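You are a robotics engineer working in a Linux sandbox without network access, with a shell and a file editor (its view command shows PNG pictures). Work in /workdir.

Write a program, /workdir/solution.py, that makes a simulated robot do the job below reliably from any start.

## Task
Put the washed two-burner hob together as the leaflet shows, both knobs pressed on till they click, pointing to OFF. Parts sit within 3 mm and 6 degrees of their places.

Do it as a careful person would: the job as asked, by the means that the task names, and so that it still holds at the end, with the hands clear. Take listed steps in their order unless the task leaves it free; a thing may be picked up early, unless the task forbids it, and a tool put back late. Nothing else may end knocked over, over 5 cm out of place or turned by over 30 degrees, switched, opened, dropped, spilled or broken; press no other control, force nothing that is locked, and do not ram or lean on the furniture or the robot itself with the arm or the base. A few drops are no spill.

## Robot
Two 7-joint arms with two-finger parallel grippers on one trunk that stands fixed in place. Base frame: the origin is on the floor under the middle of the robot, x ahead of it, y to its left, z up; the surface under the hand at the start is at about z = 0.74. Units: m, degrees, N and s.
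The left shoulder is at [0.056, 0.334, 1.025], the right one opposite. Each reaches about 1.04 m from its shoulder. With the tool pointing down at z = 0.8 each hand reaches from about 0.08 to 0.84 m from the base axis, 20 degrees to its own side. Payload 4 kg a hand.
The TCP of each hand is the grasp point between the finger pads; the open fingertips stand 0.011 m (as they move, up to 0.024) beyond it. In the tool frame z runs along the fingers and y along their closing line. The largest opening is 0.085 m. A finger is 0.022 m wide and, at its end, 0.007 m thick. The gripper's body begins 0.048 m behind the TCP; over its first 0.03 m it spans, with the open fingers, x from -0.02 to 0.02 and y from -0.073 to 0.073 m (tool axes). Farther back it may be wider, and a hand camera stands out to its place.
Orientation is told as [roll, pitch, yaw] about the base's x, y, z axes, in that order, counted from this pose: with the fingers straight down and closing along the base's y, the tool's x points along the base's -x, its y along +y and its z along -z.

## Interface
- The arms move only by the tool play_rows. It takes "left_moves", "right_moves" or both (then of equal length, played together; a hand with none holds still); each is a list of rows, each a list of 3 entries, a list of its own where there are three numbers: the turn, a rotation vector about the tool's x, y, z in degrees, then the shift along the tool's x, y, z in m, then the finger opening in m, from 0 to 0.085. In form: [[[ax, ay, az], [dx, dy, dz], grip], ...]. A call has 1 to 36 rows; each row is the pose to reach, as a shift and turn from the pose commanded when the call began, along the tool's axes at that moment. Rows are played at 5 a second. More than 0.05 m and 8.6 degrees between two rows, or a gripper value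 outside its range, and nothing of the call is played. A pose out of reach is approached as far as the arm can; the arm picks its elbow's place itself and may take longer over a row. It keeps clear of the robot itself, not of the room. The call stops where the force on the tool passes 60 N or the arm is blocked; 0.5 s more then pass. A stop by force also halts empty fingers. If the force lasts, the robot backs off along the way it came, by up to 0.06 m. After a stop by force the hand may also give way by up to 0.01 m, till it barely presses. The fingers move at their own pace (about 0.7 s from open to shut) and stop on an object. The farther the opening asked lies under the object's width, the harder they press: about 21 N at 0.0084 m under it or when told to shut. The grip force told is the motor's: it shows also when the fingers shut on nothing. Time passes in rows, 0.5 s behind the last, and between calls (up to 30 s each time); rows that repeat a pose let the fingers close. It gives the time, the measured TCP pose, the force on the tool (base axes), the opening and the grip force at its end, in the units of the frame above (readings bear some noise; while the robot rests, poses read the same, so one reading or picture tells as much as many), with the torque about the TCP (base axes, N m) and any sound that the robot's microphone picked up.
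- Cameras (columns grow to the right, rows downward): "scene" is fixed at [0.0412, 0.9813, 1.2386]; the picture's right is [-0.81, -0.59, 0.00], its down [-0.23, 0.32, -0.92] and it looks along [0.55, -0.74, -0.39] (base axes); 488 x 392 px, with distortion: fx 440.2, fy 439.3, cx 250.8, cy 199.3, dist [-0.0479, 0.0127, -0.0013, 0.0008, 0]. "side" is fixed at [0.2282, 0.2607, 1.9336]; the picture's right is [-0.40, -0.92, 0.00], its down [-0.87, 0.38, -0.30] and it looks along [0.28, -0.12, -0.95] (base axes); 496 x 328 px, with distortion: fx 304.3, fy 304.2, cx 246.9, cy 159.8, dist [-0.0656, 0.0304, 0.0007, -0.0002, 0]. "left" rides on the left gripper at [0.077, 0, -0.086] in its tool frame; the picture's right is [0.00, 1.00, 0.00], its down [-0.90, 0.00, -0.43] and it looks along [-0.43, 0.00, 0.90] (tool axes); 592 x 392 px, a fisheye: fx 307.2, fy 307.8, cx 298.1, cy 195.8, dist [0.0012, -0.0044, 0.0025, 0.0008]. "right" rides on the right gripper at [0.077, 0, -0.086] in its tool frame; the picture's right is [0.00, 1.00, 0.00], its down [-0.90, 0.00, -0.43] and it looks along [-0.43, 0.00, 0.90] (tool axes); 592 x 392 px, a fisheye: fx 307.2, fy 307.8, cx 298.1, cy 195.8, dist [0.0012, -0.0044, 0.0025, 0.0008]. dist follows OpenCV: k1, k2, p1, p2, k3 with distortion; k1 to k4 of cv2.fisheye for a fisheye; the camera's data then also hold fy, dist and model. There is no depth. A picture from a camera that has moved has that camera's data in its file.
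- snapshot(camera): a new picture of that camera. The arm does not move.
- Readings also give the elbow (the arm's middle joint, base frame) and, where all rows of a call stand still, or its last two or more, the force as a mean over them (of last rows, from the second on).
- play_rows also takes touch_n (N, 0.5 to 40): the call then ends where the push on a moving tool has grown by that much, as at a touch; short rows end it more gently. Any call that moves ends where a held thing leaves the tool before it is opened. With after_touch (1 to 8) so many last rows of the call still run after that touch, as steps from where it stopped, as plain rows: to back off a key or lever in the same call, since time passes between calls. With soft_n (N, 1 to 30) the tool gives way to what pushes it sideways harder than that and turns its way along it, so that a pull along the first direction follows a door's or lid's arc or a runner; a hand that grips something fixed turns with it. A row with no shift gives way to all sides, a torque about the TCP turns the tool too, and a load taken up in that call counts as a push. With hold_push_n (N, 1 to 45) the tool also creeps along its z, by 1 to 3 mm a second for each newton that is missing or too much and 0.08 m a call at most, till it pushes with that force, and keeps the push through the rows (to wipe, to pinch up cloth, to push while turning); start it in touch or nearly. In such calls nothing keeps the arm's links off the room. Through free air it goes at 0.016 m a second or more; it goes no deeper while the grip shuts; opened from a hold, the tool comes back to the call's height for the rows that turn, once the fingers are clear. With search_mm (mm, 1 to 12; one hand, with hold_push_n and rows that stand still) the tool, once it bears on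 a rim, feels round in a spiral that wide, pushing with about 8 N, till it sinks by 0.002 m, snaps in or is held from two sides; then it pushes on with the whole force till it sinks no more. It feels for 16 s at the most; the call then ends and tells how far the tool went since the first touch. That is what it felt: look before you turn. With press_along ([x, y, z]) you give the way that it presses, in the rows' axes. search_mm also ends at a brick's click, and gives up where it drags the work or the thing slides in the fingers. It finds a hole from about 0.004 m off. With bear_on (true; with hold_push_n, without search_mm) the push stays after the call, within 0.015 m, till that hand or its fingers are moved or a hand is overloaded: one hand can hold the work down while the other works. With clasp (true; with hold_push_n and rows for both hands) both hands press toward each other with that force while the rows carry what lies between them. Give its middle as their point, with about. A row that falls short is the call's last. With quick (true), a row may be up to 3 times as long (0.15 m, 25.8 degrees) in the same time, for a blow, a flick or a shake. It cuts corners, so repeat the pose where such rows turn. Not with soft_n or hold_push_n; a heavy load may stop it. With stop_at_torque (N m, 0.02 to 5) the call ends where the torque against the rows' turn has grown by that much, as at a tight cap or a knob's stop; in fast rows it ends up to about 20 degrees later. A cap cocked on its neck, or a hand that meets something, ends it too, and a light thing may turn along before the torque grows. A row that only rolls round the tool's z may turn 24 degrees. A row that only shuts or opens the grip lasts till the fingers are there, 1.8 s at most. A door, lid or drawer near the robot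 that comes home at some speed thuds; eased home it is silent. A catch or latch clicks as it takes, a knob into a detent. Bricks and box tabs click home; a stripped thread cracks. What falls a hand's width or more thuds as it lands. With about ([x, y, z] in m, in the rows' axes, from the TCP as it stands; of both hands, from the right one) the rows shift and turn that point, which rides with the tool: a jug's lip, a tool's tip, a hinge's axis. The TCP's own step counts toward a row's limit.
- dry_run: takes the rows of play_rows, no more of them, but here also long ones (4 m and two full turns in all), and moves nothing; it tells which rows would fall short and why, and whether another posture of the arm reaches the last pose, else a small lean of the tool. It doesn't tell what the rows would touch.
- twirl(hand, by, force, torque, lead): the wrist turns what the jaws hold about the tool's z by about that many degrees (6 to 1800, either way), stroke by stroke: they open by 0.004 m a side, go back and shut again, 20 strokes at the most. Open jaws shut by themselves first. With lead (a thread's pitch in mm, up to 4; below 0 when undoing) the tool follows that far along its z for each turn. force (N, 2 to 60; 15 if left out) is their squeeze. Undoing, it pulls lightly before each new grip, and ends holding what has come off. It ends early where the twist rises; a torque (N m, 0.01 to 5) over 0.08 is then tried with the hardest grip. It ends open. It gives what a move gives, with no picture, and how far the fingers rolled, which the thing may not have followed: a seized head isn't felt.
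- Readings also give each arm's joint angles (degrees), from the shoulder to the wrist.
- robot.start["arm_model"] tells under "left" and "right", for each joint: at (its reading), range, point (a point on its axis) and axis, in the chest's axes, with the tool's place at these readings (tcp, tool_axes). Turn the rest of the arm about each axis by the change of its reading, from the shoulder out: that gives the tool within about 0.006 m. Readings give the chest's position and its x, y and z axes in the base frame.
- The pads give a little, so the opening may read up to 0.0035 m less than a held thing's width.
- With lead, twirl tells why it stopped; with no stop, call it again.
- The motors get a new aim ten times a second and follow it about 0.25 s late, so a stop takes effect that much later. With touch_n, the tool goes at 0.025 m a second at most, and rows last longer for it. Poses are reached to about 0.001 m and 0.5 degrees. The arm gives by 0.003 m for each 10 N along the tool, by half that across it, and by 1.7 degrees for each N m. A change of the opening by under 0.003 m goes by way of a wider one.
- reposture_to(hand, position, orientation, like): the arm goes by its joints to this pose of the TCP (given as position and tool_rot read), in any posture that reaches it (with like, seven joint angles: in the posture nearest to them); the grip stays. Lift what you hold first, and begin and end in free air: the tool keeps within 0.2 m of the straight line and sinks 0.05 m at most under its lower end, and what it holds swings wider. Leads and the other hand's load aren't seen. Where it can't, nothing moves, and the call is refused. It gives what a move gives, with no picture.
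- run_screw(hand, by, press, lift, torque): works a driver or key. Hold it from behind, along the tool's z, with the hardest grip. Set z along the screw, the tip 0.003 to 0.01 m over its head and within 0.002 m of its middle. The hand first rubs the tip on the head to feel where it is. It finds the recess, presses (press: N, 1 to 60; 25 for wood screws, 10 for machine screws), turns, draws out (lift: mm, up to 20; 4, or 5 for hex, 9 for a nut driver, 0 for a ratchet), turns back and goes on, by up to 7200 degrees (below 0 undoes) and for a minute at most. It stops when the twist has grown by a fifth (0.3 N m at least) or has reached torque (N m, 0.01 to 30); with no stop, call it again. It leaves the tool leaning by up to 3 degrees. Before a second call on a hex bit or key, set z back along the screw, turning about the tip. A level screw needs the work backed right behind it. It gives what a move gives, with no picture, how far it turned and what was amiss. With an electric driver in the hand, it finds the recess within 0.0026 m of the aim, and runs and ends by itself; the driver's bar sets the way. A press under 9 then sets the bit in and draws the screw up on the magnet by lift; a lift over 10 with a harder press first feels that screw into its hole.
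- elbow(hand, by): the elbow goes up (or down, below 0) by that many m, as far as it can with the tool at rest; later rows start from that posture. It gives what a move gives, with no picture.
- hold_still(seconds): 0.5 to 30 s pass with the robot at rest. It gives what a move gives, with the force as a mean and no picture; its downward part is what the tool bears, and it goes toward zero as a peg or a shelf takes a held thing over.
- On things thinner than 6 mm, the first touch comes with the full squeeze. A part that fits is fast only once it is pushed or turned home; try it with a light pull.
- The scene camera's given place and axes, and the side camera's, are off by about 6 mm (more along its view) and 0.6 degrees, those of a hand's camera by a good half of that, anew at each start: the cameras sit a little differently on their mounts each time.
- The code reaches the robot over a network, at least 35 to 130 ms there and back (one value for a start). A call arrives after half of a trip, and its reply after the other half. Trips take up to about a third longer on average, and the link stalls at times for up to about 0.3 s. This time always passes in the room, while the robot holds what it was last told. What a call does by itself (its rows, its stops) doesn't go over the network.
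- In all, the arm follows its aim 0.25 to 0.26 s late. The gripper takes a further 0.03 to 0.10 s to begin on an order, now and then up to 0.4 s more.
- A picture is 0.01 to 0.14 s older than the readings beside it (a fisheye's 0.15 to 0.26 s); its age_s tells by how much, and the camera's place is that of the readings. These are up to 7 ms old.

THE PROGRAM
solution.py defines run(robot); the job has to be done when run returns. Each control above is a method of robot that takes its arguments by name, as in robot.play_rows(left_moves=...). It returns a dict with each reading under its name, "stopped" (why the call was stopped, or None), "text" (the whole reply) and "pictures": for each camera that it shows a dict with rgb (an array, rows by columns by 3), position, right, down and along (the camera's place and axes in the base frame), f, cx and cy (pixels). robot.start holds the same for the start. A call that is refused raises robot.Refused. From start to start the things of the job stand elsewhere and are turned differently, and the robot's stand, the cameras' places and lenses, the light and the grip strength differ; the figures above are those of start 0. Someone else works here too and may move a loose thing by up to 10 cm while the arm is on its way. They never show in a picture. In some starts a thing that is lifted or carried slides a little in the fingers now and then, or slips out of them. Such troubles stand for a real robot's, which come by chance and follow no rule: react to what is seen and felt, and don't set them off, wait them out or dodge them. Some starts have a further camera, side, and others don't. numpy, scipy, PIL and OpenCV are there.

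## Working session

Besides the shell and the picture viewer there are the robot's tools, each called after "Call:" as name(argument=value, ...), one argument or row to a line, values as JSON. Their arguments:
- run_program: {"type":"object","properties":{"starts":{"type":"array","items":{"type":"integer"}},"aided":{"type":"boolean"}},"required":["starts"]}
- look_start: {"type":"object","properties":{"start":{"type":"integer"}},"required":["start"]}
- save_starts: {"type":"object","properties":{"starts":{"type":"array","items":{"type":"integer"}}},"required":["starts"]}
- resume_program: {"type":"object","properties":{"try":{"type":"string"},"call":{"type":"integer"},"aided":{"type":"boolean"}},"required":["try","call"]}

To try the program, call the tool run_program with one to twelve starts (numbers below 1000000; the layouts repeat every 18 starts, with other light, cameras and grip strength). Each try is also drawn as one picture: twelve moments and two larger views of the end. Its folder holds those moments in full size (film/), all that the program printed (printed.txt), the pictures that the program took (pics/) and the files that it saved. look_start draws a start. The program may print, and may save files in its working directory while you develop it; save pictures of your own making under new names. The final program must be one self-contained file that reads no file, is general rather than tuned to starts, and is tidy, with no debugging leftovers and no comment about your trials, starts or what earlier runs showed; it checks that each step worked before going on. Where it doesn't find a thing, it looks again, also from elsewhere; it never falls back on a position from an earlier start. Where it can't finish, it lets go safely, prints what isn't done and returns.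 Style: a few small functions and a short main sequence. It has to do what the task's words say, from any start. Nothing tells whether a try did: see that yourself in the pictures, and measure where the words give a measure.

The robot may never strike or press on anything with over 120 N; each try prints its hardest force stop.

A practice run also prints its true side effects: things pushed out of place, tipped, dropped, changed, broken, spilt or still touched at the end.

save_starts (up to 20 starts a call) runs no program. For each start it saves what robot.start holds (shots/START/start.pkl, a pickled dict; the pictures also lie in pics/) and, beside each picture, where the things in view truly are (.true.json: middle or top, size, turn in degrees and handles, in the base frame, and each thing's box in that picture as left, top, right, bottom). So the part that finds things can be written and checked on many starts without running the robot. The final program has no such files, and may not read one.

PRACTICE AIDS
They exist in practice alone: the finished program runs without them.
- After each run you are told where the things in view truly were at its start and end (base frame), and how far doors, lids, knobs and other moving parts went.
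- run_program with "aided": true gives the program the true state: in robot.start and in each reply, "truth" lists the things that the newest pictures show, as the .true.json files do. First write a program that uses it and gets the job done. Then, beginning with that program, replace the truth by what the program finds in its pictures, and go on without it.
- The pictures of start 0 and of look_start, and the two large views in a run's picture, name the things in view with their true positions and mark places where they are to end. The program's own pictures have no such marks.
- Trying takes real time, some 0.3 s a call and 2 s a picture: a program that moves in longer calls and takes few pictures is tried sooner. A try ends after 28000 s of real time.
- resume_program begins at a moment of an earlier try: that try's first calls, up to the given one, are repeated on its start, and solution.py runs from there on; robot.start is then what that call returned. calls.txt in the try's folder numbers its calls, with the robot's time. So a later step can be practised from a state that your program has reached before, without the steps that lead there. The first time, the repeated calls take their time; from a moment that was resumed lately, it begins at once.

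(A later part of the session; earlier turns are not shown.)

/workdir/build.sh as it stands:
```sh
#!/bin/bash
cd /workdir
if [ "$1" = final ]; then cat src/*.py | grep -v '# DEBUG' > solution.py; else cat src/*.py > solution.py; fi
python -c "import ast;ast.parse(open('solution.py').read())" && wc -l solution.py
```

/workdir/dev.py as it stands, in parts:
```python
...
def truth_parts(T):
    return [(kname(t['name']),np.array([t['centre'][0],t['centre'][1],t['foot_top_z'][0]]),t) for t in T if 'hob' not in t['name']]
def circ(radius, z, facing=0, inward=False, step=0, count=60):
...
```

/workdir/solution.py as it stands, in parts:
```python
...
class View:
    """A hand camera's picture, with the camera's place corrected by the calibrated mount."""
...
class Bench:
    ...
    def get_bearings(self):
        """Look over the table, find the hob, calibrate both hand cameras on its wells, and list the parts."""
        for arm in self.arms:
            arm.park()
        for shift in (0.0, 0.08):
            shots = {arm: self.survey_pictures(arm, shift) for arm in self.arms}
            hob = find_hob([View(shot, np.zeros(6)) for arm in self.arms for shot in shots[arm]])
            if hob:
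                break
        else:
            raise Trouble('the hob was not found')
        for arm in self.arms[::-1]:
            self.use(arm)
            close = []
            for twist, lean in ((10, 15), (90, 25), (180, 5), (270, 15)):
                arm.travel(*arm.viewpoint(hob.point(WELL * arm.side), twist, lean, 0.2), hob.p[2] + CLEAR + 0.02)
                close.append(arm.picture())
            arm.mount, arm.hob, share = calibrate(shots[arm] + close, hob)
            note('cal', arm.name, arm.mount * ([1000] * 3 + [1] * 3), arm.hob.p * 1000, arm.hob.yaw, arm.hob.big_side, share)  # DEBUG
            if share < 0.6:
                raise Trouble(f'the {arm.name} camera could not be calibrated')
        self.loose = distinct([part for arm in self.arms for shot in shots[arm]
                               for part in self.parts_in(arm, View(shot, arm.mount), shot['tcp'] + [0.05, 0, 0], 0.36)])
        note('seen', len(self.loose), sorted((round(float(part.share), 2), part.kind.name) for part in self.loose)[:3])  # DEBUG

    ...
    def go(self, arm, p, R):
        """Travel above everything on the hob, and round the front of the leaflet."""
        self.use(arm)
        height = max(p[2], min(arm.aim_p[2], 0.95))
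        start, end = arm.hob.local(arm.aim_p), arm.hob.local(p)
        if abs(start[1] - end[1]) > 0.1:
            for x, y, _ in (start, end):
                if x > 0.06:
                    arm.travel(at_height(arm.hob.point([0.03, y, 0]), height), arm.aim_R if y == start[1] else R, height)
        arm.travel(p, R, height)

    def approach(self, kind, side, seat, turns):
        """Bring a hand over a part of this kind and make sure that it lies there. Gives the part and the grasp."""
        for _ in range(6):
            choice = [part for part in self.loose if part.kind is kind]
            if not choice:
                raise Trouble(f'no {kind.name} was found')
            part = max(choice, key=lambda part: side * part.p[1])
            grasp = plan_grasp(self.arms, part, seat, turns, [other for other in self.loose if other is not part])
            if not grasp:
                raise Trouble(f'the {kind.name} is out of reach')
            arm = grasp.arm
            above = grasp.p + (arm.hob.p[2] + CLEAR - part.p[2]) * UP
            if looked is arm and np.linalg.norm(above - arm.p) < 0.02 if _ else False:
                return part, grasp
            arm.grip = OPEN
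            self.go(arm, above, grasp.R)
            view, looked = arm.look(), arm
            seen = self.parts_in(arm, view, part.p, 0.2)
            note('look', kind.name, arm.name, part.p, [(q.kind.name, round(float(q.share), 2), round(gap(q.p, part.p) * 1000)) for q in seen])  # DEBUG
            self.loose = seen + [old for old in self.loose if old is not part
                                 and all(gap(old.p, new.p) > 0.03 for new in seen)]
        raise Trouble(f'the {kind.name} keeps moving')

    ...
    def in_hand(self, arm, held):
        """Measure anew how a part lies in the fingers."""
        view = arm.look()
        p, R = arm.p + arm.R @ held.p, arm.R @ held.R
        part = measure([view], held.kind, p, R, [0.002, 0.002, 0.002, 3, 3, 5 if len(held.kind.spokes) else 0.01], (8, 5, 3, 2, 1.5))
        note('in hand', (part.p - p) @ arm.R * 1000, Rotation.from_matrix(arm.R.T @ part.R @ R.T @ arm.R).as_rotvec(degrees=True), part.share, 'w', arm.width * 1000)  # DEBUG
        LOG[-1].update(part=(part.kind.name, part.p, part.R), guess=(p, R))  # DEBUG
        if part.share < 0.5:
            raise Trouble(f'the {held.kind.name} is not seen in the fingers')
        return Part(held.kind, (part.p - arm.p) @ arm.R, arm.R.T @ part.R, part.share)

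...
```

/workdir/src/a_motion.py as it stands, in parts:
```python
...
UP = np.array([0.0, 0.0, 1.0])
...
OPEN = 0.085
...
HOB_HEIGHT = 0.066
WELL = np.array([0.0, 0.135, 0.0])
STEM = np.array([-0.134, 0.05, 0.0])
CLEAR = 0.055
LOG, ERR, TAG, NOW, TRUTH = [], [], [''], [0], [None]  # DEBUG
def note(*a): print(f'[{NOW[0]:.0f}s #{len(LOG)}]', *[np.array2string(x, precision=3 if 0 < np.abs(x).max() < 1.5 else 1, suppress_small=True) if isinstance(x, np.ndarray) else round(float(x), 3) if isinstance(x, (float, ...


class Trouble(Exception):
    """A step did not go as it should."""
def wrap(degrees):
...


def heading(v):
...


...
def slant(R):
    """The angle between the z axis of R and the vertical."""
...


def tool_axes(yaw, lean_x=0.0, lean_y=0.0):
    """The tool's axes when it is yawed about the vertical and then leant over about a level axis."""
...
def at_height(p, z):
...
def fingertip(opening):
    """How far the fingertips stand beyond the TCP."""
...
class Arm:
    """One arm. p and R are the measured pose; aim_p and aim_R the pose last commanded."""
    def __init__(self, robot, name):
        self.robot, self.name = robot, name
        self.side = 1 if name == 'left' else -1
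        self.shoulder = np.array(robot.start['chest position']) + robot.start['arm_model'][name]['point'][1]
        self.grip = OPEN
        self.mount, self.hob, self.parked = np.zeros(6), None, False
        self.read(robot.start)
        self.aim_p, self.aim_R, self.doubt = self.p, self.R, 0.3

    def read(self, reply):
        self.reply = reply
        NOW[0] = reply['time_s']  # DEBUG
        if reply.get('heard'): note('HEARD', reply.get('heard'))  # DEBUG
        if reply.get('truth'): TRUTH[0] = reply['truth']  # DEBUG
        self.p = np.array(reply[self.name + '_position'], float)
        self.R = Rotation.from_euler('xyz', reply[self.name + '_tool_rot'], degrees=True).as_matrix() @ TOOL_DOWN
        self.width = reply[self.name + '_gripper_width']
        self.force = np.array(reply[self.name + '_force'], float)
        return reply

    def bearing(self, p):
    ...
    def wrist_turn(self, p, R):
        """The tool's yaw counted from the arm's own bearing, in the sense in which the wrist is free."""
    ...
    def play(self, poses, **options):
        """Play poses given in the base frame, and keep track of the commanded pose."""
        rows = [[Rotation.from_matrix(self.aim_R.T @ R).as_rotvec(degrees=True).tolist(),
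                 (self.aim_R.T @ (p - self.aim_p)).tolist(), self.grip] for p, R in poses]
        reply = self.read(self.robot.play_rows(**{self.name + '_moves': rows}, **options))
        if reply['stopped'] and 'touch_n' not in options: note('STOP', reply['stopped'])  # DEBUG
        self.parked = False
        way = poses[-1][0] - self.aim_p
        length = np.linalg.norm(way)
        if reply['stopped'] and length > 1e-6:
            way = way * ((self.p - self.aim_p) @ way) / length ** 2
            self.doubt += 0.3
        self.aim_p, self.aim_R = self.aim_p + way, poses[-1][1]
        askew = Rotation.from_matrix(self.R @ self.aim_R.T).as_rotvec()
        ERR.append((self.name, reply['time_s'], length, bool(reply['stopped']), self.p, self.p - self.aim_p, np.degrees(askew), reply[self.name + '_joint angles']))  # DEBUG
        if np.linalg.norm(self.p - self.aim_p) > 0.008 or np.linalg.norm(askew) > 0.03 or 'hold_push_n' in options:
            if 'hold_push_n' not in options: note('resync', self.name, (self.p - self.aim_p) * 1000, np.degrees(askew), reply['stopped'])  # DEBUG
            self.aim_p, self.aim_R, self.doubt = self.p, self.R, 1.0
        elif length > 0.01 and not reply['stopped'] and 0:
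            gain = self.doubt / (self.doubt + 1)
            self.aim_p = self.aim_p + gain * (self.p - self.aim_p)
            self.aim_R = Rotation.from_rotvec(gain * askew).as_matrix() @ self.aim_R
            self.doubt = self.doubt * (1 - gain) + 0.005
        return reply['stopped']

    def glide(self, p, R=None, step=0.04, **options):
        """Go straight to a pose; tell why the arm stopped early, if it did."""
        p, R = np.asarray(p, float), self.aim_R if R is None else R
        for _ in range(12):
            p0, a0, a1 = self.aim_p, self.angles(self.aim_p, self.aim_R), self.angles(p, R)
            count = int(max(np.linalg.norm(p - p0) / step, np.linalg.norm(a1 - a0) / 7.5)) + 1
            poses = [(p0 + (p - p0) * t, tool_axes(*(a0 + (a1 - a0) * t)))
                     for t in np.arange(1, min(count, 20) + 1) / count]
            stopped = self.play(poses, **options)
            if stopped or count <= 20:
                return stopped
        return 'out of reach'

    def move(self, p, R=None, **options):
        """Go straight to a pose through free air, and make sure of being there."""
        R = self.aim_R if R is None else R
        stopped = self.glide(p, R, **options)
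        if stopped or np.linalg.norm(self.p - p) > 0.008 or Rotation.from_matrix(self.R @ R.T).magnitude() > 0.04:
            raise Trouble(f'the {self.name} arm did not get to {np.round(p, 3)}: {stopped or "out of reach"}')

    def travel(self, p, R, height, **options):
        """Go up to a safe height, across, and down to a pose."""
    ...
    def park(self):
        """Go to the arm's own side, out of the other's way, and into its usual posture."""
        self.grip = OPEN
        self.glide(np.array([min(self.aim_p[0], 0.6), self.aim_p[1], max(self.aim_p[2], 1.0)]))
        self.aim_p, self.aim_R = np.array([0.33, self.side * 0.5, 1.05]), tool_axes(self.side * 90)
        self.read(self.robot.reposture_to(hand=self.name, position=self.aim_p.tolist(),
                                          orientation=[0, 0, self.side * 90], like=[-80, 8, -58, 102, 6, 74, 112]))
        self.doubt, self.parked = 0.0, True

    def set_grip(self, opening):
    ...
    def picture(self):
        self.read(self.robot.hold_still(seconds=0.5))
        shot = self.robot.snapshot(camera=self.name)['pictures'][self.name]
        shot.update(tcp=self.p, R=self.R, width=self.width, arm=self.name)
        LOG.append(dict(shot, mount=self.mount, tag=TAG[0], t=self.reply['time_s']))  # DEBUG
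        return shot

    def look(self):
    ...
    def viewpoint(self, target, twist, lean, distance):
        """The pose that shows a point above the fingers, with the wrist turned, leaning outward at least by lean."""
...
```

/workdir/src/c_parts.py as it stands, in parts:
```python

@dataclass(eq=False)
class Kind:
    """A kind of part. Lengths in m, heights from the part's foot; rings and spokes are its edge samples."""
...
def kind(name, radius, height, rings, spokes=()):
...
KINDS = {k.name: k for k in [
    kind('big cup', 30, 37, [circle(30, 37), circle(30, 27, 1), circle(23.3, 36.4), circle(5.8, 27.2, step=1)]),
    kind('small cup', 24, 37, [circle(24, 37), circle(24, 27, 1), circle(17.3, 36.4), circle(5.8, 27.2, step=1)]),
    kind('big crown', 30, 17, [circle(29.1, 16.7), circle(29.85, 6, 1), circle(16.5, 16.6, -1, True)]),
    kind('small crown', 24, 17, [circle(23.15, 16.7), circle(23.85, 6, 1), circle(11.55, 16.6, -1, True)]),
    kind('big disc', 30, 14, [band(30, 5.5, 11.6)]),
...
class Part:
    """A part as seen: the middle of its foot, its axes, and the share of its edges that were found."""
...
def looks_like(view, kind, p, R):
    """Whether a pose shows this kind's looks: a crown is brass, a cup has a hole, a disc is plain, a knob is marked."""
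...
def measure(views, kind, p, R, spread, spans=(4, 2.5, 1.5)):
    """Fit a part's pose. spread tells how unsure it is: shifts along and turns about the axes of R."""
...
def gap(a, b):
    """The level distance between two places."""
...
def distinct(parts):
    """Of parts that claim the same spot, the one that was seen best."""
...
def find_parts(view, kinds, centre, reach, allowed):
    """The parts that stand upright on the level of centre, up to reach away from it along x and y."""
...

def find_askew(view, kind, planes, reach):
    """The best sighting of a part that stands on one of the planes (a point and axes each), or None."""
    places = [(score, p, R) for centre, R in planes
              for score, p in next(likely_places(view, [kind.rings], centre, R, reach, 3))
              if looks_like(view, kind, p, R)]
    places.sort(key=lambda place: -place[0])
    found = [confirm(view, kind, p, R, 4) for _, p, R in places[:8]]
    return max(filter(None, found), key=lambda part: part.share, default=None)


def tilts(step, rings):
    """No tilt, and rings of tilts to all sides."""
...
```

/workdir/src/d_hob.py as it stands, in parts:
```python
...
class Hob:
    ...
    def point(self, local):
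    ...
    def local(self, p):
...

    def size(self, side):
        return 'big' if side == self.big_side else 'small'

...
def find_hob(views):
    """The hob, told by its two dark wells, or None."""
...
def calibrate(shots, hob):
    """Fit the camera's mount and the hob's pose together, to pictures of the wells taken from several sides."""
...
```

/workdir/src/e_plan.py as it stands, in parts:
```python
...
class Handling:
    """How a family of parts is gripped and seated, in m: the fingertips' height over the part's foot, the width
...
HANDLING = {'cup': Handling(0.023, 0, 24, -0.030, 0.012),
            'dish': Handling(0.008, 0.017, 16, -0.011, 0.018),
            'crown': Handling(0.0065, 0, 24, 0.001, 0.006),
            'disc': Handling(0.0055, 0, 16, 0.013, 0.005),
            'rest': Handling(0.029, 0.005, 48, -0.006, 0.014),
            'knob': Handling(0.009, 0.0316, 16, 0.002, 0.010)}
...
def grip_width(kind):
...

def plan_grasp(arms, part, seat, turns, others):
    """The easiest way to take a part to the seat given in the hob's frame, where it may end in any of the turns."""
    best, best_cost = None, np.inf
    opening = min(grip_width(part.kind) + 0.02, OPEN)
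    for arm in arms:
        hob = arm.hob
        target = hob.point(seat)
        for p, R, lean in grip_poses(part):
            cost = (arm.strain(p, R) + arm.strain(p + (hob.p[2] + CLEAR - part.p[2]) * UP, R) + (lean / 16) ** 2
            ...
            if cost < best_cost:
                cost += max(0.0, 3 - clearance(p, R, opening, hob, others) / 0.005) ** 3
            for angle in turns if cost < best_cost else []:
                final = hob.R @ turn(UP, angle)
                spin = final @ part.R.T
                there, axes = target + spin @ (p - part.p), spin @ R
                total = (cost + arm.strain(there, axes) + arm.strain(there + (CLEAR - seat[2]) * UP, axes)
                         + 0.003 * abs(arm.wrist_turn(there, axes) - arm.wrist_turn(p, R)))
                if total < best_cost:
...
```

```bash
cd /workdir && cp -r src src_v1 && python - <<'EOF'
import re
p='src/a_motion.py'; s=open(p).read()
s=s.replace("""        self.aim_p, self.aim_R, self.doubt = self.p, self.R, 0.3

    def read""","""        self.aim_p, self.aim_R = self.p, self.R

    def read""")
old=s[s.index("        self.parked = False\n        way = poses"):s.index("    def glide(")]
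new='''        self.parked = False
        way = poses[-1][0] - self.aim_p
        if reply['stopped']:
            way = way * ((self.p - self.aim_p) @ way) / max(way @ way, 1e-12)
        self.aim_p, self.aim_R = self.aim_p + way, poses[-1][1]
        ERR.append((self.name, reply['time_s'], np.linalg.norm(way), bool(reply['stopped']), self.p, self.p - self.aim_p, Rotation.from_matrix(self.R @ self.aim_R.T).as_rotvec(degrees=True), reply[self.name + '_joint angles']))  # DEBUG
        if not self.is_at(self.aim_p, self.aim_R) or 'hold_push_n' in options or 'measured' in (reply['stopped'] or ''):
            if 'hold_push_n' not in options: note('resync', self.name, (self.p - self.aim_p) * 1000, ERR[-1][6])  # DEBUG
            self.aim_p, self.aim_R = self.p, self.R
        return reply['stopped']

    def is_at(self, p, R):
        return np.linalg.norm(self.p - p) < 0.008 and Rotation.from_matrix(self.R @ R.T).magnitude() < 0.035

    def holds(self):
        return self.grip == 0 and self.width > 0.002

'''
s=s.replace(old,new)
s=s.replace("""        if stopped or np.linalg.norm(self.p - p) > 0.008 or Rotation.from_matrix(self.R @ R.T).magnitude() > 0.04:
""","""        if stopped or not self.is_at(p, R):
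""")
s=s.replace("self.doubt, self.parked = 0.0, True","self.parked = True")
s=s.replace("""        self.force = np.array(reply[self.name + '_force'], float)
        return reply
""","""        self.force = np.array(reply[self.name + '_force'], float)  # DEBUG
        self.sounds += str(reply.get('heard') or '')
        return reply
""")
s=s.replace("""        self.mount, self.hob, self.parked = np.zeros(6), None, False
""","""        self.mount, self.hob, self.parked, self.sounds = np.zeros(6), None, False, ''
""")
s=s.replace("""        self.reply = reply
""","""        self.reply = reply  # DEBUG
""")
s=s.replace("""        shot = self.robot.snapshot(camera=self.name)['pictures'][self.name]
""","""        reply = self.robot.snapshot(camera=self.name)
        if reply.get('truth'): TRUTH[0] = reply['truth']  # DEBUG
        shot = reply['pictures'][self.name]
""")
s=s.replace("tag=TAG[0], t=self.reply['time_s']))","tag=TAG[0], t=self.reply['time_s'], truth=reply.get('truth')))")
open(p,'w').write(s)

p='src/e_plan.py'; s=open(p).read()
s=s.replace("Handling(0.008, 0.017, 16, -0.011, 0.018)","Handling(0.004, 0.0165, 16, -0.011, 0.018)").replace("48, -0.006, 0.014","48, -0.005, 0.014")
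s=s.replace('''@dataclass(eq=False)
class Grasp:''','''class Seat:
    """The place of one part in the hob's frame, and the turns about the vertical in which it may end there."""

    def __init__(self, hob, family, side):
        self.kind = KINDS.get(family) or KINDS[f'{hob.size(side)} {family}']
        self.name = f"{'left' if side > 0 else 'right'} {self.kind.name}"
        self.side = side
        self.p = (STEM if family == 'knob' else WELL) * [1, side, 1] + HANDLING[family].seat * UP
        self.turns = {'knob': [0], 'rest': [45, 135, 225, 315]}.get(family, range(0, 360, 15))

    def holds(self, hob, part):
        """Whether a part sits here."""
        miss = hob.local(part.p) - self.p
        twist = min(abs(wrap(heading(part.R[:, 0]) - hob.yaw - angle)) for angle in self.turns)
        return (np.hypot(*miss[:2]) < 0.0025 and abs(miss[2]) < 0.0025 and slant(part.R) < 3.5
                and (twist < 4 or not len(self.kind.spokes)))


@dataclass(eq=False)
class Grasp:''')
s=s.replace('''def plan_grasp(arms, part, seat, turns, others):
    """The easiest way to take a part to the seat given in the hob's frame, where it may end in any of the turns."""''','''def plan_grasp(arms, part, seat, others):
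    """The easiest way to take a part to its seat, or None."""''')
s=s.replace("hob.point(seat)","hob.point(seat.p)").replace("for angle in turns if","for angle in seat.turns if").replace("(CLEAR - seat[2])","(CLEAR - seat.p[2])")
open(p,'w').write(s)
EOF
cat > src/f_job.py <<'EOF'


def refit(views, part, shift=0.002, tilt=3):
    """Measure a part anew, starting from where it is thought to be."""
    spread = [shift] * 3 + [tilt, tilt, 5 if len(part.kind.spokes) else 0.01]
    found = measure(views, part.kind, part.p, part.R, spread, (8, 5, 3, 2, 1.5))
    LOG[-1].update(part=(found.kind.name, found.p, found.R), guess=(part.p, part.R))  # DEBUG
    return found


def in_tool(arm, part):
    return Part(part.kind, (part.p - arm.p) @ arm.R, arm.R.T @ part.R, part.share)


def in_base(arm, held):
    return Part(held.kind, arm.p + arm.R @ held.p, arm.R @ held.R, held.share)


def in_hand(arm, held):
    """Measure anew how a part lies in the fingers."""
    view, guess = arm.look(), in_base(arm, held)
    if not arm.holds():
        raise Trouble(f'the {held.kind.name} slipped out of the fingers')
    part = refit([view], guess)
    if part.share < 0.65:
        note('in hand poor', part.share)  # DEBUG
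        pivot = arm.p + fingertip(arm.width) * arm.R[:, 2]
        planes = [(pivot + T @ (guess.p - pivot) - sag * UP, T @ guess.R) for T in tilts(7, 3) for sag in (0, 0.006)]
        part = max(filter(None, [part, find_askew(view, held.kind, planes, 0.015)]), key=lambda part: part.share)
    note('in hand', (part.p - guess.p) @ arm.R * 1000, Rotation.from_matrix(arm.R.T @ part.R @ guess.R.T @ arm.R).as_rotvec(degrees=True), part.share, 'w', arm.width * 1000)  # DEBUG
    if part.share < 0.5:
        raise Trouble(f'the {held.kind.name} is not seen in the fingers')
    return in_tool(arm, part)


def pick(part, grasp):
    """Go down to a part, see that it is still there, grip it and lift it. Gives its pose in the tool's frame."""
    arm, name = grasp.arm, part.kind.name
    rise = (part.kind.height - HANDLING[part.kind.family].tip + 0.012) * UP
    arm.grip = grasp.opening
    arm.move(grasp.p + rise + 0.02 * UP, grasp.R, step=0.025)
    arm.move(grasp.p + rise, step=0.005, touch_n=4)
    seen = refit([arm.look()], part, 0.002, 0.1 if slant(part.R) < 1 else 2)
    note('near', (seen.p - part.p) * 1000, seen.share)  # DEBUG
    if seen.share < 0.5 or gap(seen.p, part.p) > 0.005:
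        raise Trouble(f'the {name} is no longer where it was')
    seen.p[2] = part.p[2]
    goal = grasp.p + seen.p - part.p
    stopped = arm.glide(arm.aim_p + goal + 0.004 * UP - arm.p, step=0.004, touch_n=4)
    stopped = stopped or arm.glide(arm.aim_p + goal - arm.p, step=0.002, touch_n=4)
    note('down', bool(stopped), (arm.p - goal) * 1000, 'lean', slant(-grasp.R), 'twist', arm.wrist_turn(grasp.p, grasp.R), 'cost', grasp.cost)  # DEBUG
    if arm.p[2] - goal[2] > 0.003:
        raise Trouble(f'the fingers met something on the way down to the {name}')
    arm.set_grip(0)
    held = in_tool(arm, seen)
    held.p[1] = ((part.p - grasp.p) @ grasp.R)[1]
    note('grip', arm.width * 1000, arm.force)  # DEBUG
    if abs(arm.width - grip_width(part.kind)) > 0.004:
        arm.set_grip(grasp.opening)
        raise Trouble(f'the fingers did not get hold of the {name}')
    arm.move(at_height(arm.aim_p, grasp.p[2] + arm.hob.p[2] + CLEAR - part.p[2]), step=0.02)
    return held


def carrying_pose(held, p, R):
    """The tool's pose that brings a held part to the pose p, R."""
    axes = R @ held.R.T
    return p - axes @ held.p, axes


def insert(arm, held, seat, final):
    """Lower a held part into its seat, feeling for the way in if it meets a rim. Tells whether it went home."""
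    family, target = seat.kind.family, arm.hob.point(seat.p)
    handling = HANDLING[family]

    def miss():
        return in_base(arm, held).p - target

    def push(force, **options):
        arm.play([(arm.aim_p, arm.aim_R)] * 5, hold_push_n=force, press_along=(-UP @ arm.aim_R).tolist(), **options)
        note('push', force, options, miss() * 1000, arm.force, arm.reply['stopped'])  # DEBUG

    arm.move(*carrying_pose(held, target + (handling.entry + 0.012) * UP, final), step=0.015)
    held = in_hand(arm, held)
    arm.move(*carrying_pose(held, target + (handling.entry + 0.009) * UP, final), step=0.002)
    for rise in (0.006, 0.003):
        note('above', miss() * 1000)  # DEBUG
        arm.move(arm.aim_p - miss() + (handling.entry + rise) * UP, step=0.002)
    note('above', miss() * 1000)  # DEBUG
    depth = 0.008 if family == 'dish' else -0.003
    arm.sounds = ''
    stopped = arm.glide(arm.aim_p - miss() + depth * UP, step=0.002, touch_n=6)
    note('seat', bool(stopped), miss() * 1000, arm.force)  # DEBUG
    if miss()[2] > max(depth, 0) + 0.003 and arm.holds() and 'snap' not in arm.sounds:
        push(25 if family == 'knob' else 10, search_mm=3)
    if family == 'knob':
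        if 'snap' not in arm.sounds and arm.holds():
            push(30)
        return 'snap' in arm.sounds
    return miss()[2] < max(depth, 0) + 0.003 or not arm.holds()


def withdraw(arm):
    """Open the fingers a little, take them straight up, and open them wide."""
    if arm.grip == 0:
        arm.set_grip(arm.width + 0.014)
    arm.glide(arm.aim_p + 0.012 * UP, step=0.006)
    arm.glide(at_height(arm.aim_p, max(arm.aim_p[2], arm.hob.p[2] + CLEAR + 0.015)))
    arm.set_grip(OPEN)


class Bench:
    """The two arms, the parts that lie about, and the seats that are filled."""

    def __init__(self, robot):
        self.arms = [Arm(robot, 'left'), Arm(robot, 'right')]
        self.loose, self.filled = [], []

    def use(self, arm):
        for other in self.arms:
            if other is not arm and not other.parked:
                other.park()

    def go(self, arm, p, R):
        """Travel above everything on the hob, and round the front of the leaflet."""
        self.use(arm)
        height = max(p[2], min(arm.aim_p[2], 0.95))
        start, end = arm.hob.local(arm.aim_p), arm.hob.local(p)
        if abs(start[1] - end[1]) > 0.1:
            for (x, y, _), axes in ((start, arm.aim_R), (end, R)):
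                if x > 0.06:
                    arm.travel(at_height(arm.hob.point([0.03, y, 0]), height), axes, height)
        arm.travel(p, R, height)

    def survey_pictures(self, arm, shift=0.0):
        self.use(arm)
        shots = []
        for x, y, lean in ((0.42, 0.45, 0), (0.68, 0.45, -12), (0.68, 0.15, -12), (0.42, 0.13, 0)):
            arm.travel(np.array([x - shift, arm.side * (y + shift), 1.05]), tool_axes(arm.side * 20, 0, lean), 1.0)
            shots.append(arm.picture())
        return shots

    def get_bearings(self):
        """Look over the table, find the hob, calibrate both hand cameras on its wells, and list the parts."""
        for arm in self.arms:
            arm.park()
        for shift in (0.0, 0.08):
            shots = {arm: self.survey_pictures(arm, shift) for arm in self.arms}
            hob = find_hob([View(shot, np.zeros(6)) for arm in self.arms for shot in shots[arm]])
            if hob:
                break
        else:
            raise Trouble('the hob was not found')
        for arm in self.arms[::-1]:
            self.use(arm)
            close = []
            for twist, lean in ((10, 15), (90, 25), (180, 5), (270, 15)):
                arm.travel(*arm.viewpoint(hob.point(WELL * arm.side), twist, lean, 0.2), hob.p[2] + CLEAR + 0.02)
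                close.append(arm.picture())
            arm.mount, arm.hob, share = calibrate(shots[arm] + close, hob)
            note('cal', arm.name, arm.mount * ([1000] * 3 + [1] * 3), arm.hob.p * 1000, arm.hob.yaw, arm.hob.big_side, share)  # DEBUG
            if share < 0.6:
                raise Trouble(f'the {arm.name} camera could not be calibrated')
        self.loose = distinct([part for arm in self.arms for shot in shots[arm]
                               for part in self.on_table(arm, View(shot, arm.mount), shot['tcp'] + [0.03, 0, 0], 0.3)])
        note('seen', len(self.loose), sorted((round(float(part.share), 2), part.kind.name) for part in self.loose)[:3])  # DEBUG

    def on_table(self, arm, view, centre, reach):
        """The parts that a picture shows upright on the table."""
        return find_parts(view, KINDS.values(), at_height(centre, arm.hob.table), reach, lambda p: not arm.hob.covers(p))

    def astray(self, arm, view, kind, centre, reach):
        """A part of this kind that a picture shows on the hob or aslant, other than on a filled seat; or None."""
        levels = np.arange(-0.03, 0.045, 0.012) if arm.hob.covers(centre) else np.arange(-HOB_HEIGHT, -0.03, 0.012)
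        planes = [(at_height(centre, arm.hob.p[2] + z), T) for z in levels for T in tilts(10, 2)]
        taken = [arm.hob.point(seat.p) for seat in self.filled if seat.kind.family == kind.family]
        part = find_askew(view, kind, planes, reach, lambda p: all(gap(p, other) > 0.02 for other in taken))
        note('astray', part and (part.p, slant(part.R), part.share))  # DEBUG
        return part

    def remember(self, seen):
        self.loose = seen + [old for old in self.loose if all(gap(old.p, new.p) > 0.03 for new in seen)]

    def search(self, kind, last_seen):
        """Look for a part from further off and from two sides: where it was last seen, and then everywhere."""
        hob = self.arms[0].hob
        spots = [hob.point([x, y, 0]) for x, y in ((0, 0.135), (0, -0.135), (-0.2, 0.15), (-0.2, -0.15),
                                                   (-0.15, 0.38), (-0.15, -0.38), (0.1, 0.38), (0.1, -0.38))]
        for spot in [last_seen] + sorted(spots, key=lambda spot: gap(spot, last_seen)):
            arm = self.arms[int(hob.local(spot)[1] < 0)]
            spot = at_height(spot, hob.p[2] if hob.covers(spot) else hob.table)
            for twist in (20, 200):
                arm.grip = OPEN
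                self.go(arm, *arm.viewpoint(spot, twist, 5, 0.3))
                view = arm.look()
                self.remember(self.on_table(arm, view, spot, 0.2))
                note('search', spot, twist, [q.kind.name for q in self.loose], true_places(kind))  # DEBUG
                if not any(part.kind is kind for part in self.loose):
                    self.remember(list(filter(None, [self.astray(arm, view, kind, spot, 0.1)])))
                if any(part.kind is kind for part in self.loose):
                    return
        raise Trouble(f'no {kind.name} was found')

    def approach(self, seat, last_seen):
        """Bring a hand over a part for this seat and see how it lies. Gives the part and the grasp."""
        looked = None
        for _ in range(8):
            if not any(part.kind is seat.kind for part in self.loose):
                self.search(seat.kind, last_seen)
            part = max((part for part in self.loose if part.kind is seat.kind), key=lambda part: seat.side * part.p[1])
            self.loose.remove(part)
            grasp = plan_grasp(self.arms, part, seat, self.loose)
            if not grasp:
                raise Trouble(f'the {seat.kind.name} is out of reach')
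            arm, last_seen = grasp.arm, part.p
            above = grasp.p + (arm.hob.p[2] + CLEAR - part.p[2]) * UP
            if looked is arm and np.linalg.norm(above - arm.p) < 0.02:
                arm.move(above, grasp.R)
                return part, grasp
            arm.grip = OPEN
            self.go(arm, above, grasp.R)
            view, looked = arm.look(), arm
            seen = self.on_table(arm, view, part.p, 0.15)
            if part.p[2] > arm.hob.table + 0.004 or slant(part.R) > 2:
                seen += [found for found in [refit([view], part, 0.006, 4)] if found.share > 0.5]
            note('look', arm.name, part.p, [(q.kind.name, round(float(q.share), 2), round(gap(q.p, part.p) * 1000)) for q in seen])  # DEBUG
            self.remember(seen)
        raise Trouble(f'the {seat.kind.name} could not be pinned down')

    def place(self, grasp, held, seat):
        """Carry a part to its seat and put it in."""
        arm = grasp.arm
        above = at_height(arm.hob.point(seat.p), arm.hob.p[2] + CLEAR)
        for _ in range(3):
            self.go(arm, *carrying_pose(held, above, grasp.final))
            held = in_hand(arm, held)
            if insert(arm, held, seat, grasp.final):
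                return
        raise Trouble(f'the {seat.kind.name} does not go in')

    def put_back(self, grasp):
        """Set down what is still in the fingers where it was taken from."""
        arm = grasp.arm
        if arm.holds():
            self.go(arm, at_height(grasp.p, max(arm.aim_p[2], arm.hob.p[2] + CLEAR + 0.02)), grasp.R)
            arm.glide(grasp.p - 0.004 * UP, step=0.005, touch_n=5)

    def is_seated(self, arm, seat, final):
        """Look at a seat, from more sides if in doubt. A part that lies there amiss goes back on the list."""
        guess, views = Part(seat.kind, arm.hob.point(seat.p), final, 0), []
        for twist in (None, 20, 200):
            if twist:
                self.go(arm, *arm.viewpoint(guess.p, twist, 10, 0.2))
            views.append(arm.look())
            part = refit(views, guess)
            note('check', (part.p - guess.p) * 1000, Rotation.from_matrix(part.R @ final.T).as_rotvec(degrees=True), part.share, true_places(seat.kind, guess.p))  # DEBUG
            if part.share > 0.55 and seat.holds(arm.hob, part):
                return True
        rough = self.astray(arm, views[-1], seat.kind, guess.p, 0.04)
        parts = [part, rough and refit(views, rough, 0.004)]
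        self.remember(distinct([part for part in parts if part and part.share > 0.55]))
        return False

    def fill(self, seat):
        """Get a part onto a seat, and try again when something goes wrong."""
        TAG[0] = seat.name; note('=====', TAG[0])  # DEBUG
        last_seen = self.arms[0].hob.point(seat.p)
        for _ in range(6):
            part, grasp = self.approach(seat, last_seen)
            arm = grasp.arm
            try:
                self.place(grasp, pick(part, grasp), seat)
            except Trouble as trouble:
                note('TROUBLE', trouble, arm.p)  # DEBUG
                self.put_back(grasp)
            last_seen = arm.p
            withdraw(arm)
            if gap(last_seen, arm.hob.point(seat.p)) < 0.1 and self.is_seated(arm, seat, grasp.final):
                return self.filled.append(seat)
        raise Trouble(f'the {seat.name} could not be seated')


def true_places(kind, near=None):  # DEBUG
    return [(t['centre'][:2], t['foot_top_z'], t['yaw'], t['tilt']) for t in TRUTH[0] or [] if all(w in t['name'] for w in kind.name.split()) and (near is None or gap(np.array(t['centre']), near) < 0.05)]  # DEBUG


def run(robot):
    bench = Bench(robot)
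    to_do = [(family, side) for family in HANDLING for side in (1, -1)]
    try:
        bench.get_bearings()
        while to_do:
            bench.fill(Seat(bench.arms[0].hob, *to_do[0]))
            to_do.pop(0)
    except (Trouble, robot.Refused) as trouble:
        print(f'Stopped: {trouble}. Not done:', ', '.join(f"{'left' if side > 0 else 'right'} {family}" for family, side in to_do))
    finally:  # DEBUG
        pickle.dump(LOG, open('log.pkl', 'wb')); pickle.dump(ERR, open('err.pkl', 'wb'))  # DEBUG
    for arm in bench.arms:
        arm.park()
EOF
python - <<'EOF'
p='/workdir/src/d_hob.py'; s=open(p).read()
s=s.replace('''    def size(self, side):''','''    def covers(self, p):
        x, y, _ = self.local(p)
        return x > -0.167 and abs(y) < 0.25

    def size(self, side):''')
open(p,'w').write(s)
p='/workdir/src/c_parts.py'; s=open(p).read()
s=s.replace("def find_askew(view, kind, planes, reach):","def find_askew(view, kind, planes, reach, allowed=lambda p: True):").replace("              if looks_like(view, kind, p, R)]","              if allowed(p) and looks_like(view, kind, p, R)]")
open(p,'w').write(s)
EOF
./build.sh; python -m pyflakes solution.py 2>/dev/null | head
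```

```text
978 solution.py
```

Call:
run_program(
  starts=[2,0],
  aided=true,
)

```text
start 2: the program ran to its end; ended at 786 s after 496 calls; force stops 0; side effects: none; picture: runs/014_start2/film.png
truly, at the start (base frame, m): big burner cup middle [0.421, 0.312, 0.758], turned -75.0 degrees; spill dish middle [0.56, 0.514, 0.746], turned 72.0 degrees; big flame crown middle [0.399, -0.05, 0.748], turned -82.0 degrees; big burner disc middle [0.381, 0.408, 0.747], turned -59.0 degrees; pot rest middle [0.783, 0.463, 0.763], turned -81.0 degrees; small burner cup middle [0.371, -0.169, 0.758], turned 13.0 degrees; spill dish middle [0.535, -0.326, 0.746], turned -90.0 degrees; small flame crown middle [0.403, 0.165, 0.748], turned -93.0 degrees; small burner disc middle [0.4, -0.267, 0.747], turned -130.0 degrees; pot rest middle [0.745, -0.351, 0.763], turned 47.0 degrees; control knob middle [0.376, 0.039, 0.751], turned 101.0 degrees; control knob middle [0.436, 0.039, 0.751], turned 30.0 degrees; two-burner hob middle [0.621, 0.073, 0.779], turned -90.0 degrees
truly, at the end (base frame, m): big burner cup middle [0.641, 0.208, 0.794], turned -89.0 degrees; spill dish middle [0.641, 0.209, 0.802], turned 35.0 degrees; big flame crown middle [0.642, 0.208, 0.815], turned -52.0 degrees; big burner disc middle [0.642, 0.207, 0.826], turned -89.0 degrees; pot rest middle [0.642, 0.209, 0.824], turned -90.0 degrees; small burner cup middle [0.641, -0.062, 0.794], turned 18.0 degrees; spill dish middle [0.642, -0.063, 0.802], turned -65.0 degrees; small flame crown middle [0.642, -0.062, 0.815], turned -123.0 degrees; small burner disc middle [0.641, -0.062, 0.826], turned -115.0 degrees; pot rest middle [0.643, -0.063, 0.824],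 turned 89.0 degrees; control knob middle [0.507, 0.023, 0.819], turned -90.0 degrees; control knob middle [0.507, 0.123, 0.819], turned -92.0 degrees
 [0.801, 0.847], 91.0, 0)]
[648s #72] astray (array([ 0.6403518 , -0.06591607,  0.80035981]), np.float64(0.4955923967424836), np.float64(0.7648809523809523))
[656s #73] look right [ 0.64  -0.066  0.801] [('rest', 0.76, 0)]
[662s #74] near [ 0.082 -0.416 -0.085] 0.775
[665s #74] down False [ 0.193 -0.295  1.195] lean 0.732 twist 155.868 cost 0.555
[666s #74] grip 5.0 [-0.6  2.4 -0.1]
[669s #75] in hand [-1.   0.9  2.2] [ 0.5 -2.8  0.1] 0.91 w 4.7
[672s #76] in hand [-1.2 -0.2  1.7] [ 0.  -1.6  0. ] 0.907 w 4.7
[673s #76] above [-3.  -0.1 18.7]
[674s #76] above [-0.3 -0.5 19.9]
[675s #76] above [-0.1  0.3 16.2]
[678s #76] seat False [ 1.6 -0.  -0. ] [-0.2 -0.4  2.3]
[684s #77] check [ 1.5 -0.6 -0.6] [ 0.092  0.207 -0.986] 0.8 [([0.643, -0.063], [0.801, 0.847], 89.0, 0)]
[684s #77] ===== left knob
[700s #78] look left [0.437 0.038 0.739] [('knob', 0.95, 59), ('knob', 0.92, 2)]
[706s #79] near [-1.5 -0.5 -2.5] 0.626
[710s #79] down False [ 0.8 -1.6  0.4] lean 0.008 twist 219.049 cost 0.828
[711s #79] grip 32.4 [0.7 0.7 1.1]
[718s #80] in hand [-1.6 -0.9  0.9] [-0.181  0.944  0.676] 0.947 w 32.4
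[720s #81] in hand [ 0.225  0.063 -0.254] [0.195 0.057 0.409] 0.947 w 32.4
[722s #81] above [ 2.4  1.1 18.7]
[723s #81] above [-0.1 -0.1 16.9]
[724s #81] above [-0.  -0.  13.5]
[726s #81] seat True [-0.  -0.3  7.6] [-0.9  0.5  0.4]
[729s #81] HEARD snap
[729s #81] STOP stopped in row 5 (left hand): it sank and bears again, or is held from two sides; the commanded pose is now the measured one
[729s #81] push 25 {'search_mm': 3} [-0.1  0.6 -7.1] [-0.3 -0.8  0.3] stopped in row 5 (left hand): it sank and bears again, or is held from two sides; the commanded pose is now the measured one
[734s #82] check [-0.181  0.147 -1.053] [-0.94   0.238 -0.511] 0.956 [([0.507, 0.123], [0.808, 0.83], -92.0, 0)]
[734s #82] ===== right knob
[738s #83] look left [0.377 0.039 0.738] [('knob', 0.91, 0)]
[747s #84] near [-0.064  0.39  -0.603] 0.934
[750s #84] down False [0.125 0.187 0.261] lean 0.002 twist 83.922 cost 1.109
[751s #84] grip 32.7 [-0.2  0.3  0.5]
[760s #85] in hand [2.9 0.5 1.1] [ 0.4  1.4 -1.8] 0.846 w 32.7
[762s #86] in hand [-0.125  0.022 -0.133] [-0.229  0.166 -0.378] 0.848 w 32.7
[764s #86] above [ 0.8 -0.9 18.2]
[764s #86] above [ 0.1  0.9 16.4]
[766s #86] above [-0.5 -1.  12.8]
[768s #86] HEARD snap
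[768s #86] seat False [-0.662 -0.397 -1.183] [-2.1 -2.   1.3]
[773s #87] check [-0.344 -0.241 -1.26 ] [ 0.712 -1.071 -0.75 ] 0.856 [([0.507, 0.023], [0.808, 0.83], -90.0, 0)]

start 0: the program ran to its end; ended at 1206 s after 596 calls; force stops 0; side effects: none; picture: runs/014_start0/film.png
truly, at the start (base frame, m): big burner cup middle [0.479, 0.561, 0.758], turned 19.0 degrees; spill dish middle [0.673, 0.562, 0.746], turned 87.0 degrees; big flame crown middle [0.461, -0.004, 0.748], turned -94.0 degrees; big burner disc middle [0.459, 0.408, 0.747], turned -116.0 degrees; pot rest middle [0.893, 0.491, 0.763], turned 169.0 degrees; small burner cup middle [0.446, -0.109, 0.758], turned -61.0 degrees; spill dish middle [0.584, -0.239, 0.746], turned -91.0 degrees; small flame crown middle [0.476, 0.311, 0.748], turned 3.0 degrees; small burner disc middle [0.447, -0.22, 0.747], turned 79.0 degrees; pot rest middle [0.792, -0.311, 0.763], turned 46.0 degrees; control knob middle [0.424, 0.084, 0.751], turned -16.0 degrees; control knob middle [0.485, 0.121, 0.751], turned -79.0 degrees; two-burner hob middle [0.671, 0.122, 0.779], turned -90.0 degrees
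truly, at the end (base frame, m): big burner cup middle [0.691, 0.263, 0.8], turned -9.0 degrees; spill dish middle [0.689, -0.014, 0.802], turned 10.0 degrees; big flame crown middle [0.69, 0.273, 0.819], turned -69.0 degrees; big burner disc middle [0.689, 0.278, 0.828], turned -142.0 degrees; pot rest middle [0.862, 0.468, 0.763], turned 171.0 degrees; small burner cup middle [0.692, -0.012, 0.794], turned -62.0 degrees; spill dish middle [0.69, 0.26, 0.802], turned 171.0 degrees; small flame crown middle [0.691, -0.012, 0.815], turned -27.0 degrees; small burner disc middle [0.691, -0.012, 0.826], turned 94.0 degrees; pot rest middle [0.702, -0.306, 0.763], turned 44.0 degrees; control knob middle [0.424, 0.084, 0.751], turned -16.0 degrees; control knob middle [0.485, 0.121, 0.751], turned -79.0 degrees
34s #89] ===== left big disc
[1038s #90] look left [0.461 0.407 0.739] [('big disc', 1.0, 0)]
[1046s #91] near [ 0.242  0.167 -0.036] 0.978
[1048s #91] down False [-0.653  0.537 -0.092] lean 0.002 twist 19.761 cost 0.162
[1050s #91] grip 60.2 [-0.4  0.4  0.6]
[1055s #92] in hand [-0.419 -1.039  0.454] [ 0.084 -0.742  0.002] 0.956 w 60.2
[1057s #93] in hand [-0.155  0.145 -0.151] [-0.213  0.185 -0.002] 0.956 w 60.2
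[1058s #93] above [ 0.1  1.3 14.2]
[1060s #93] above [-0.1 -0.1 10.9]
[1061s #93] above [-0.1 -0.3  8.1]
[1062s #93] seat False [ 0.65  -0.609  0.108] [-0.4 -0.7  4.9]
[1068s #94] check [ 0.87  -0.808 -0.064] [-0.048 -0.471 -0.   ] 0.922 [([0.692, 0.257], [0.819, 0.833], -132.0, 0)]
[1068s #94] ===== right small disc
[1079s #95] look right [ 0.448 -0.22   0.741] [('small disc', 0.94, 1)]
[1088s #96] near [0.097 0.318 0.426] 1.0
[1090s #96] down False [ 0.249 -0.453 -0.354] lean 8.004 twist 16.625 cost 0.989
[1092s #96] grip 47.7 [ 0.1  0.2 -0.8]
[1098s #97] in hand [-0.193 -0.356  0.172] [ 0.322 -1.019 -0.042] 0.981 w 47.7
[1101s #98] in hand [ 0.126 -0.102 -0.064] [ 0.031  0.206 -0.003] 0.925 w 47.7
[1102s #98] above [ 2.5 -2.3 11.4]
[1103s #98] above [-0.8  0.6 11.5]
[1104s #98] above [ 0.3 -0.4  8.5]
[1106s #98] seat False [0.509 0.596 0.435] [-1.4  0.7  3.5]
[1112s #99] check [0.895 0.425 0.338] [-0.209 -0.812  0.   ] 0.958 [([0.691, -0.012], [0.819, 0.833], 94.0, 0)]
[1112s #99] ===== left rest
[1126s #100] look left [0.896 0.49  0.737] [('rest', 0.84, 0)]
[1134s #101] near [-0.24  -0.197  0.395] 0.846
[1137s #101] down False [ 0.168 -0.248 -0.972] lean 23.998 twist 205.613 cost 4.074
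[1139s #101] grip 4.8 [-1.   1.1  2.1]
[1147s #102] in hand poor 0.324
[1147s #102] in hand [-0.3  1.4  2.1] [0.811 0.059 0.332] 0.324 w 4.8
[1147s #102] TROUBLE the rest is not seen in the fingers [0.649 0.211 0.91 ]
[1154s #102] resync left [-0.4 -1.8  0. ] [ 0.146 -0.024 -0.115]
[1175s #103] look right [ 0.792 -0.312  0.74 ] [('rest', 0.84, 0)]
[1183s #104] near [-0.732 -0.446  0.272] 0.84
[1186s #104] down False [-0.356 -0.364 -0.4  ] lean 24.031 twist 181.08 cost 4.063
[1187s #104] grip 4.7 [ 0.2  0.  -0.7]
[1192s #104] resync right [ 6.  -5.3 16.2] [-0.6 -1.9 -1.4]
[1192s #104] TROUBLE the right arm did not get to [0.645 0.211 0.913]: out of reach [0.651 0.206 0.929]
[1196s #104] resync right [  6.4   7.6 -23.6] [0.6 1.9 1.6]
Stopped: the right arm did not get to [ 0.727 -0.313  0.929]: out of reach. Not done: left rest, right rest, left knob, right knob
```

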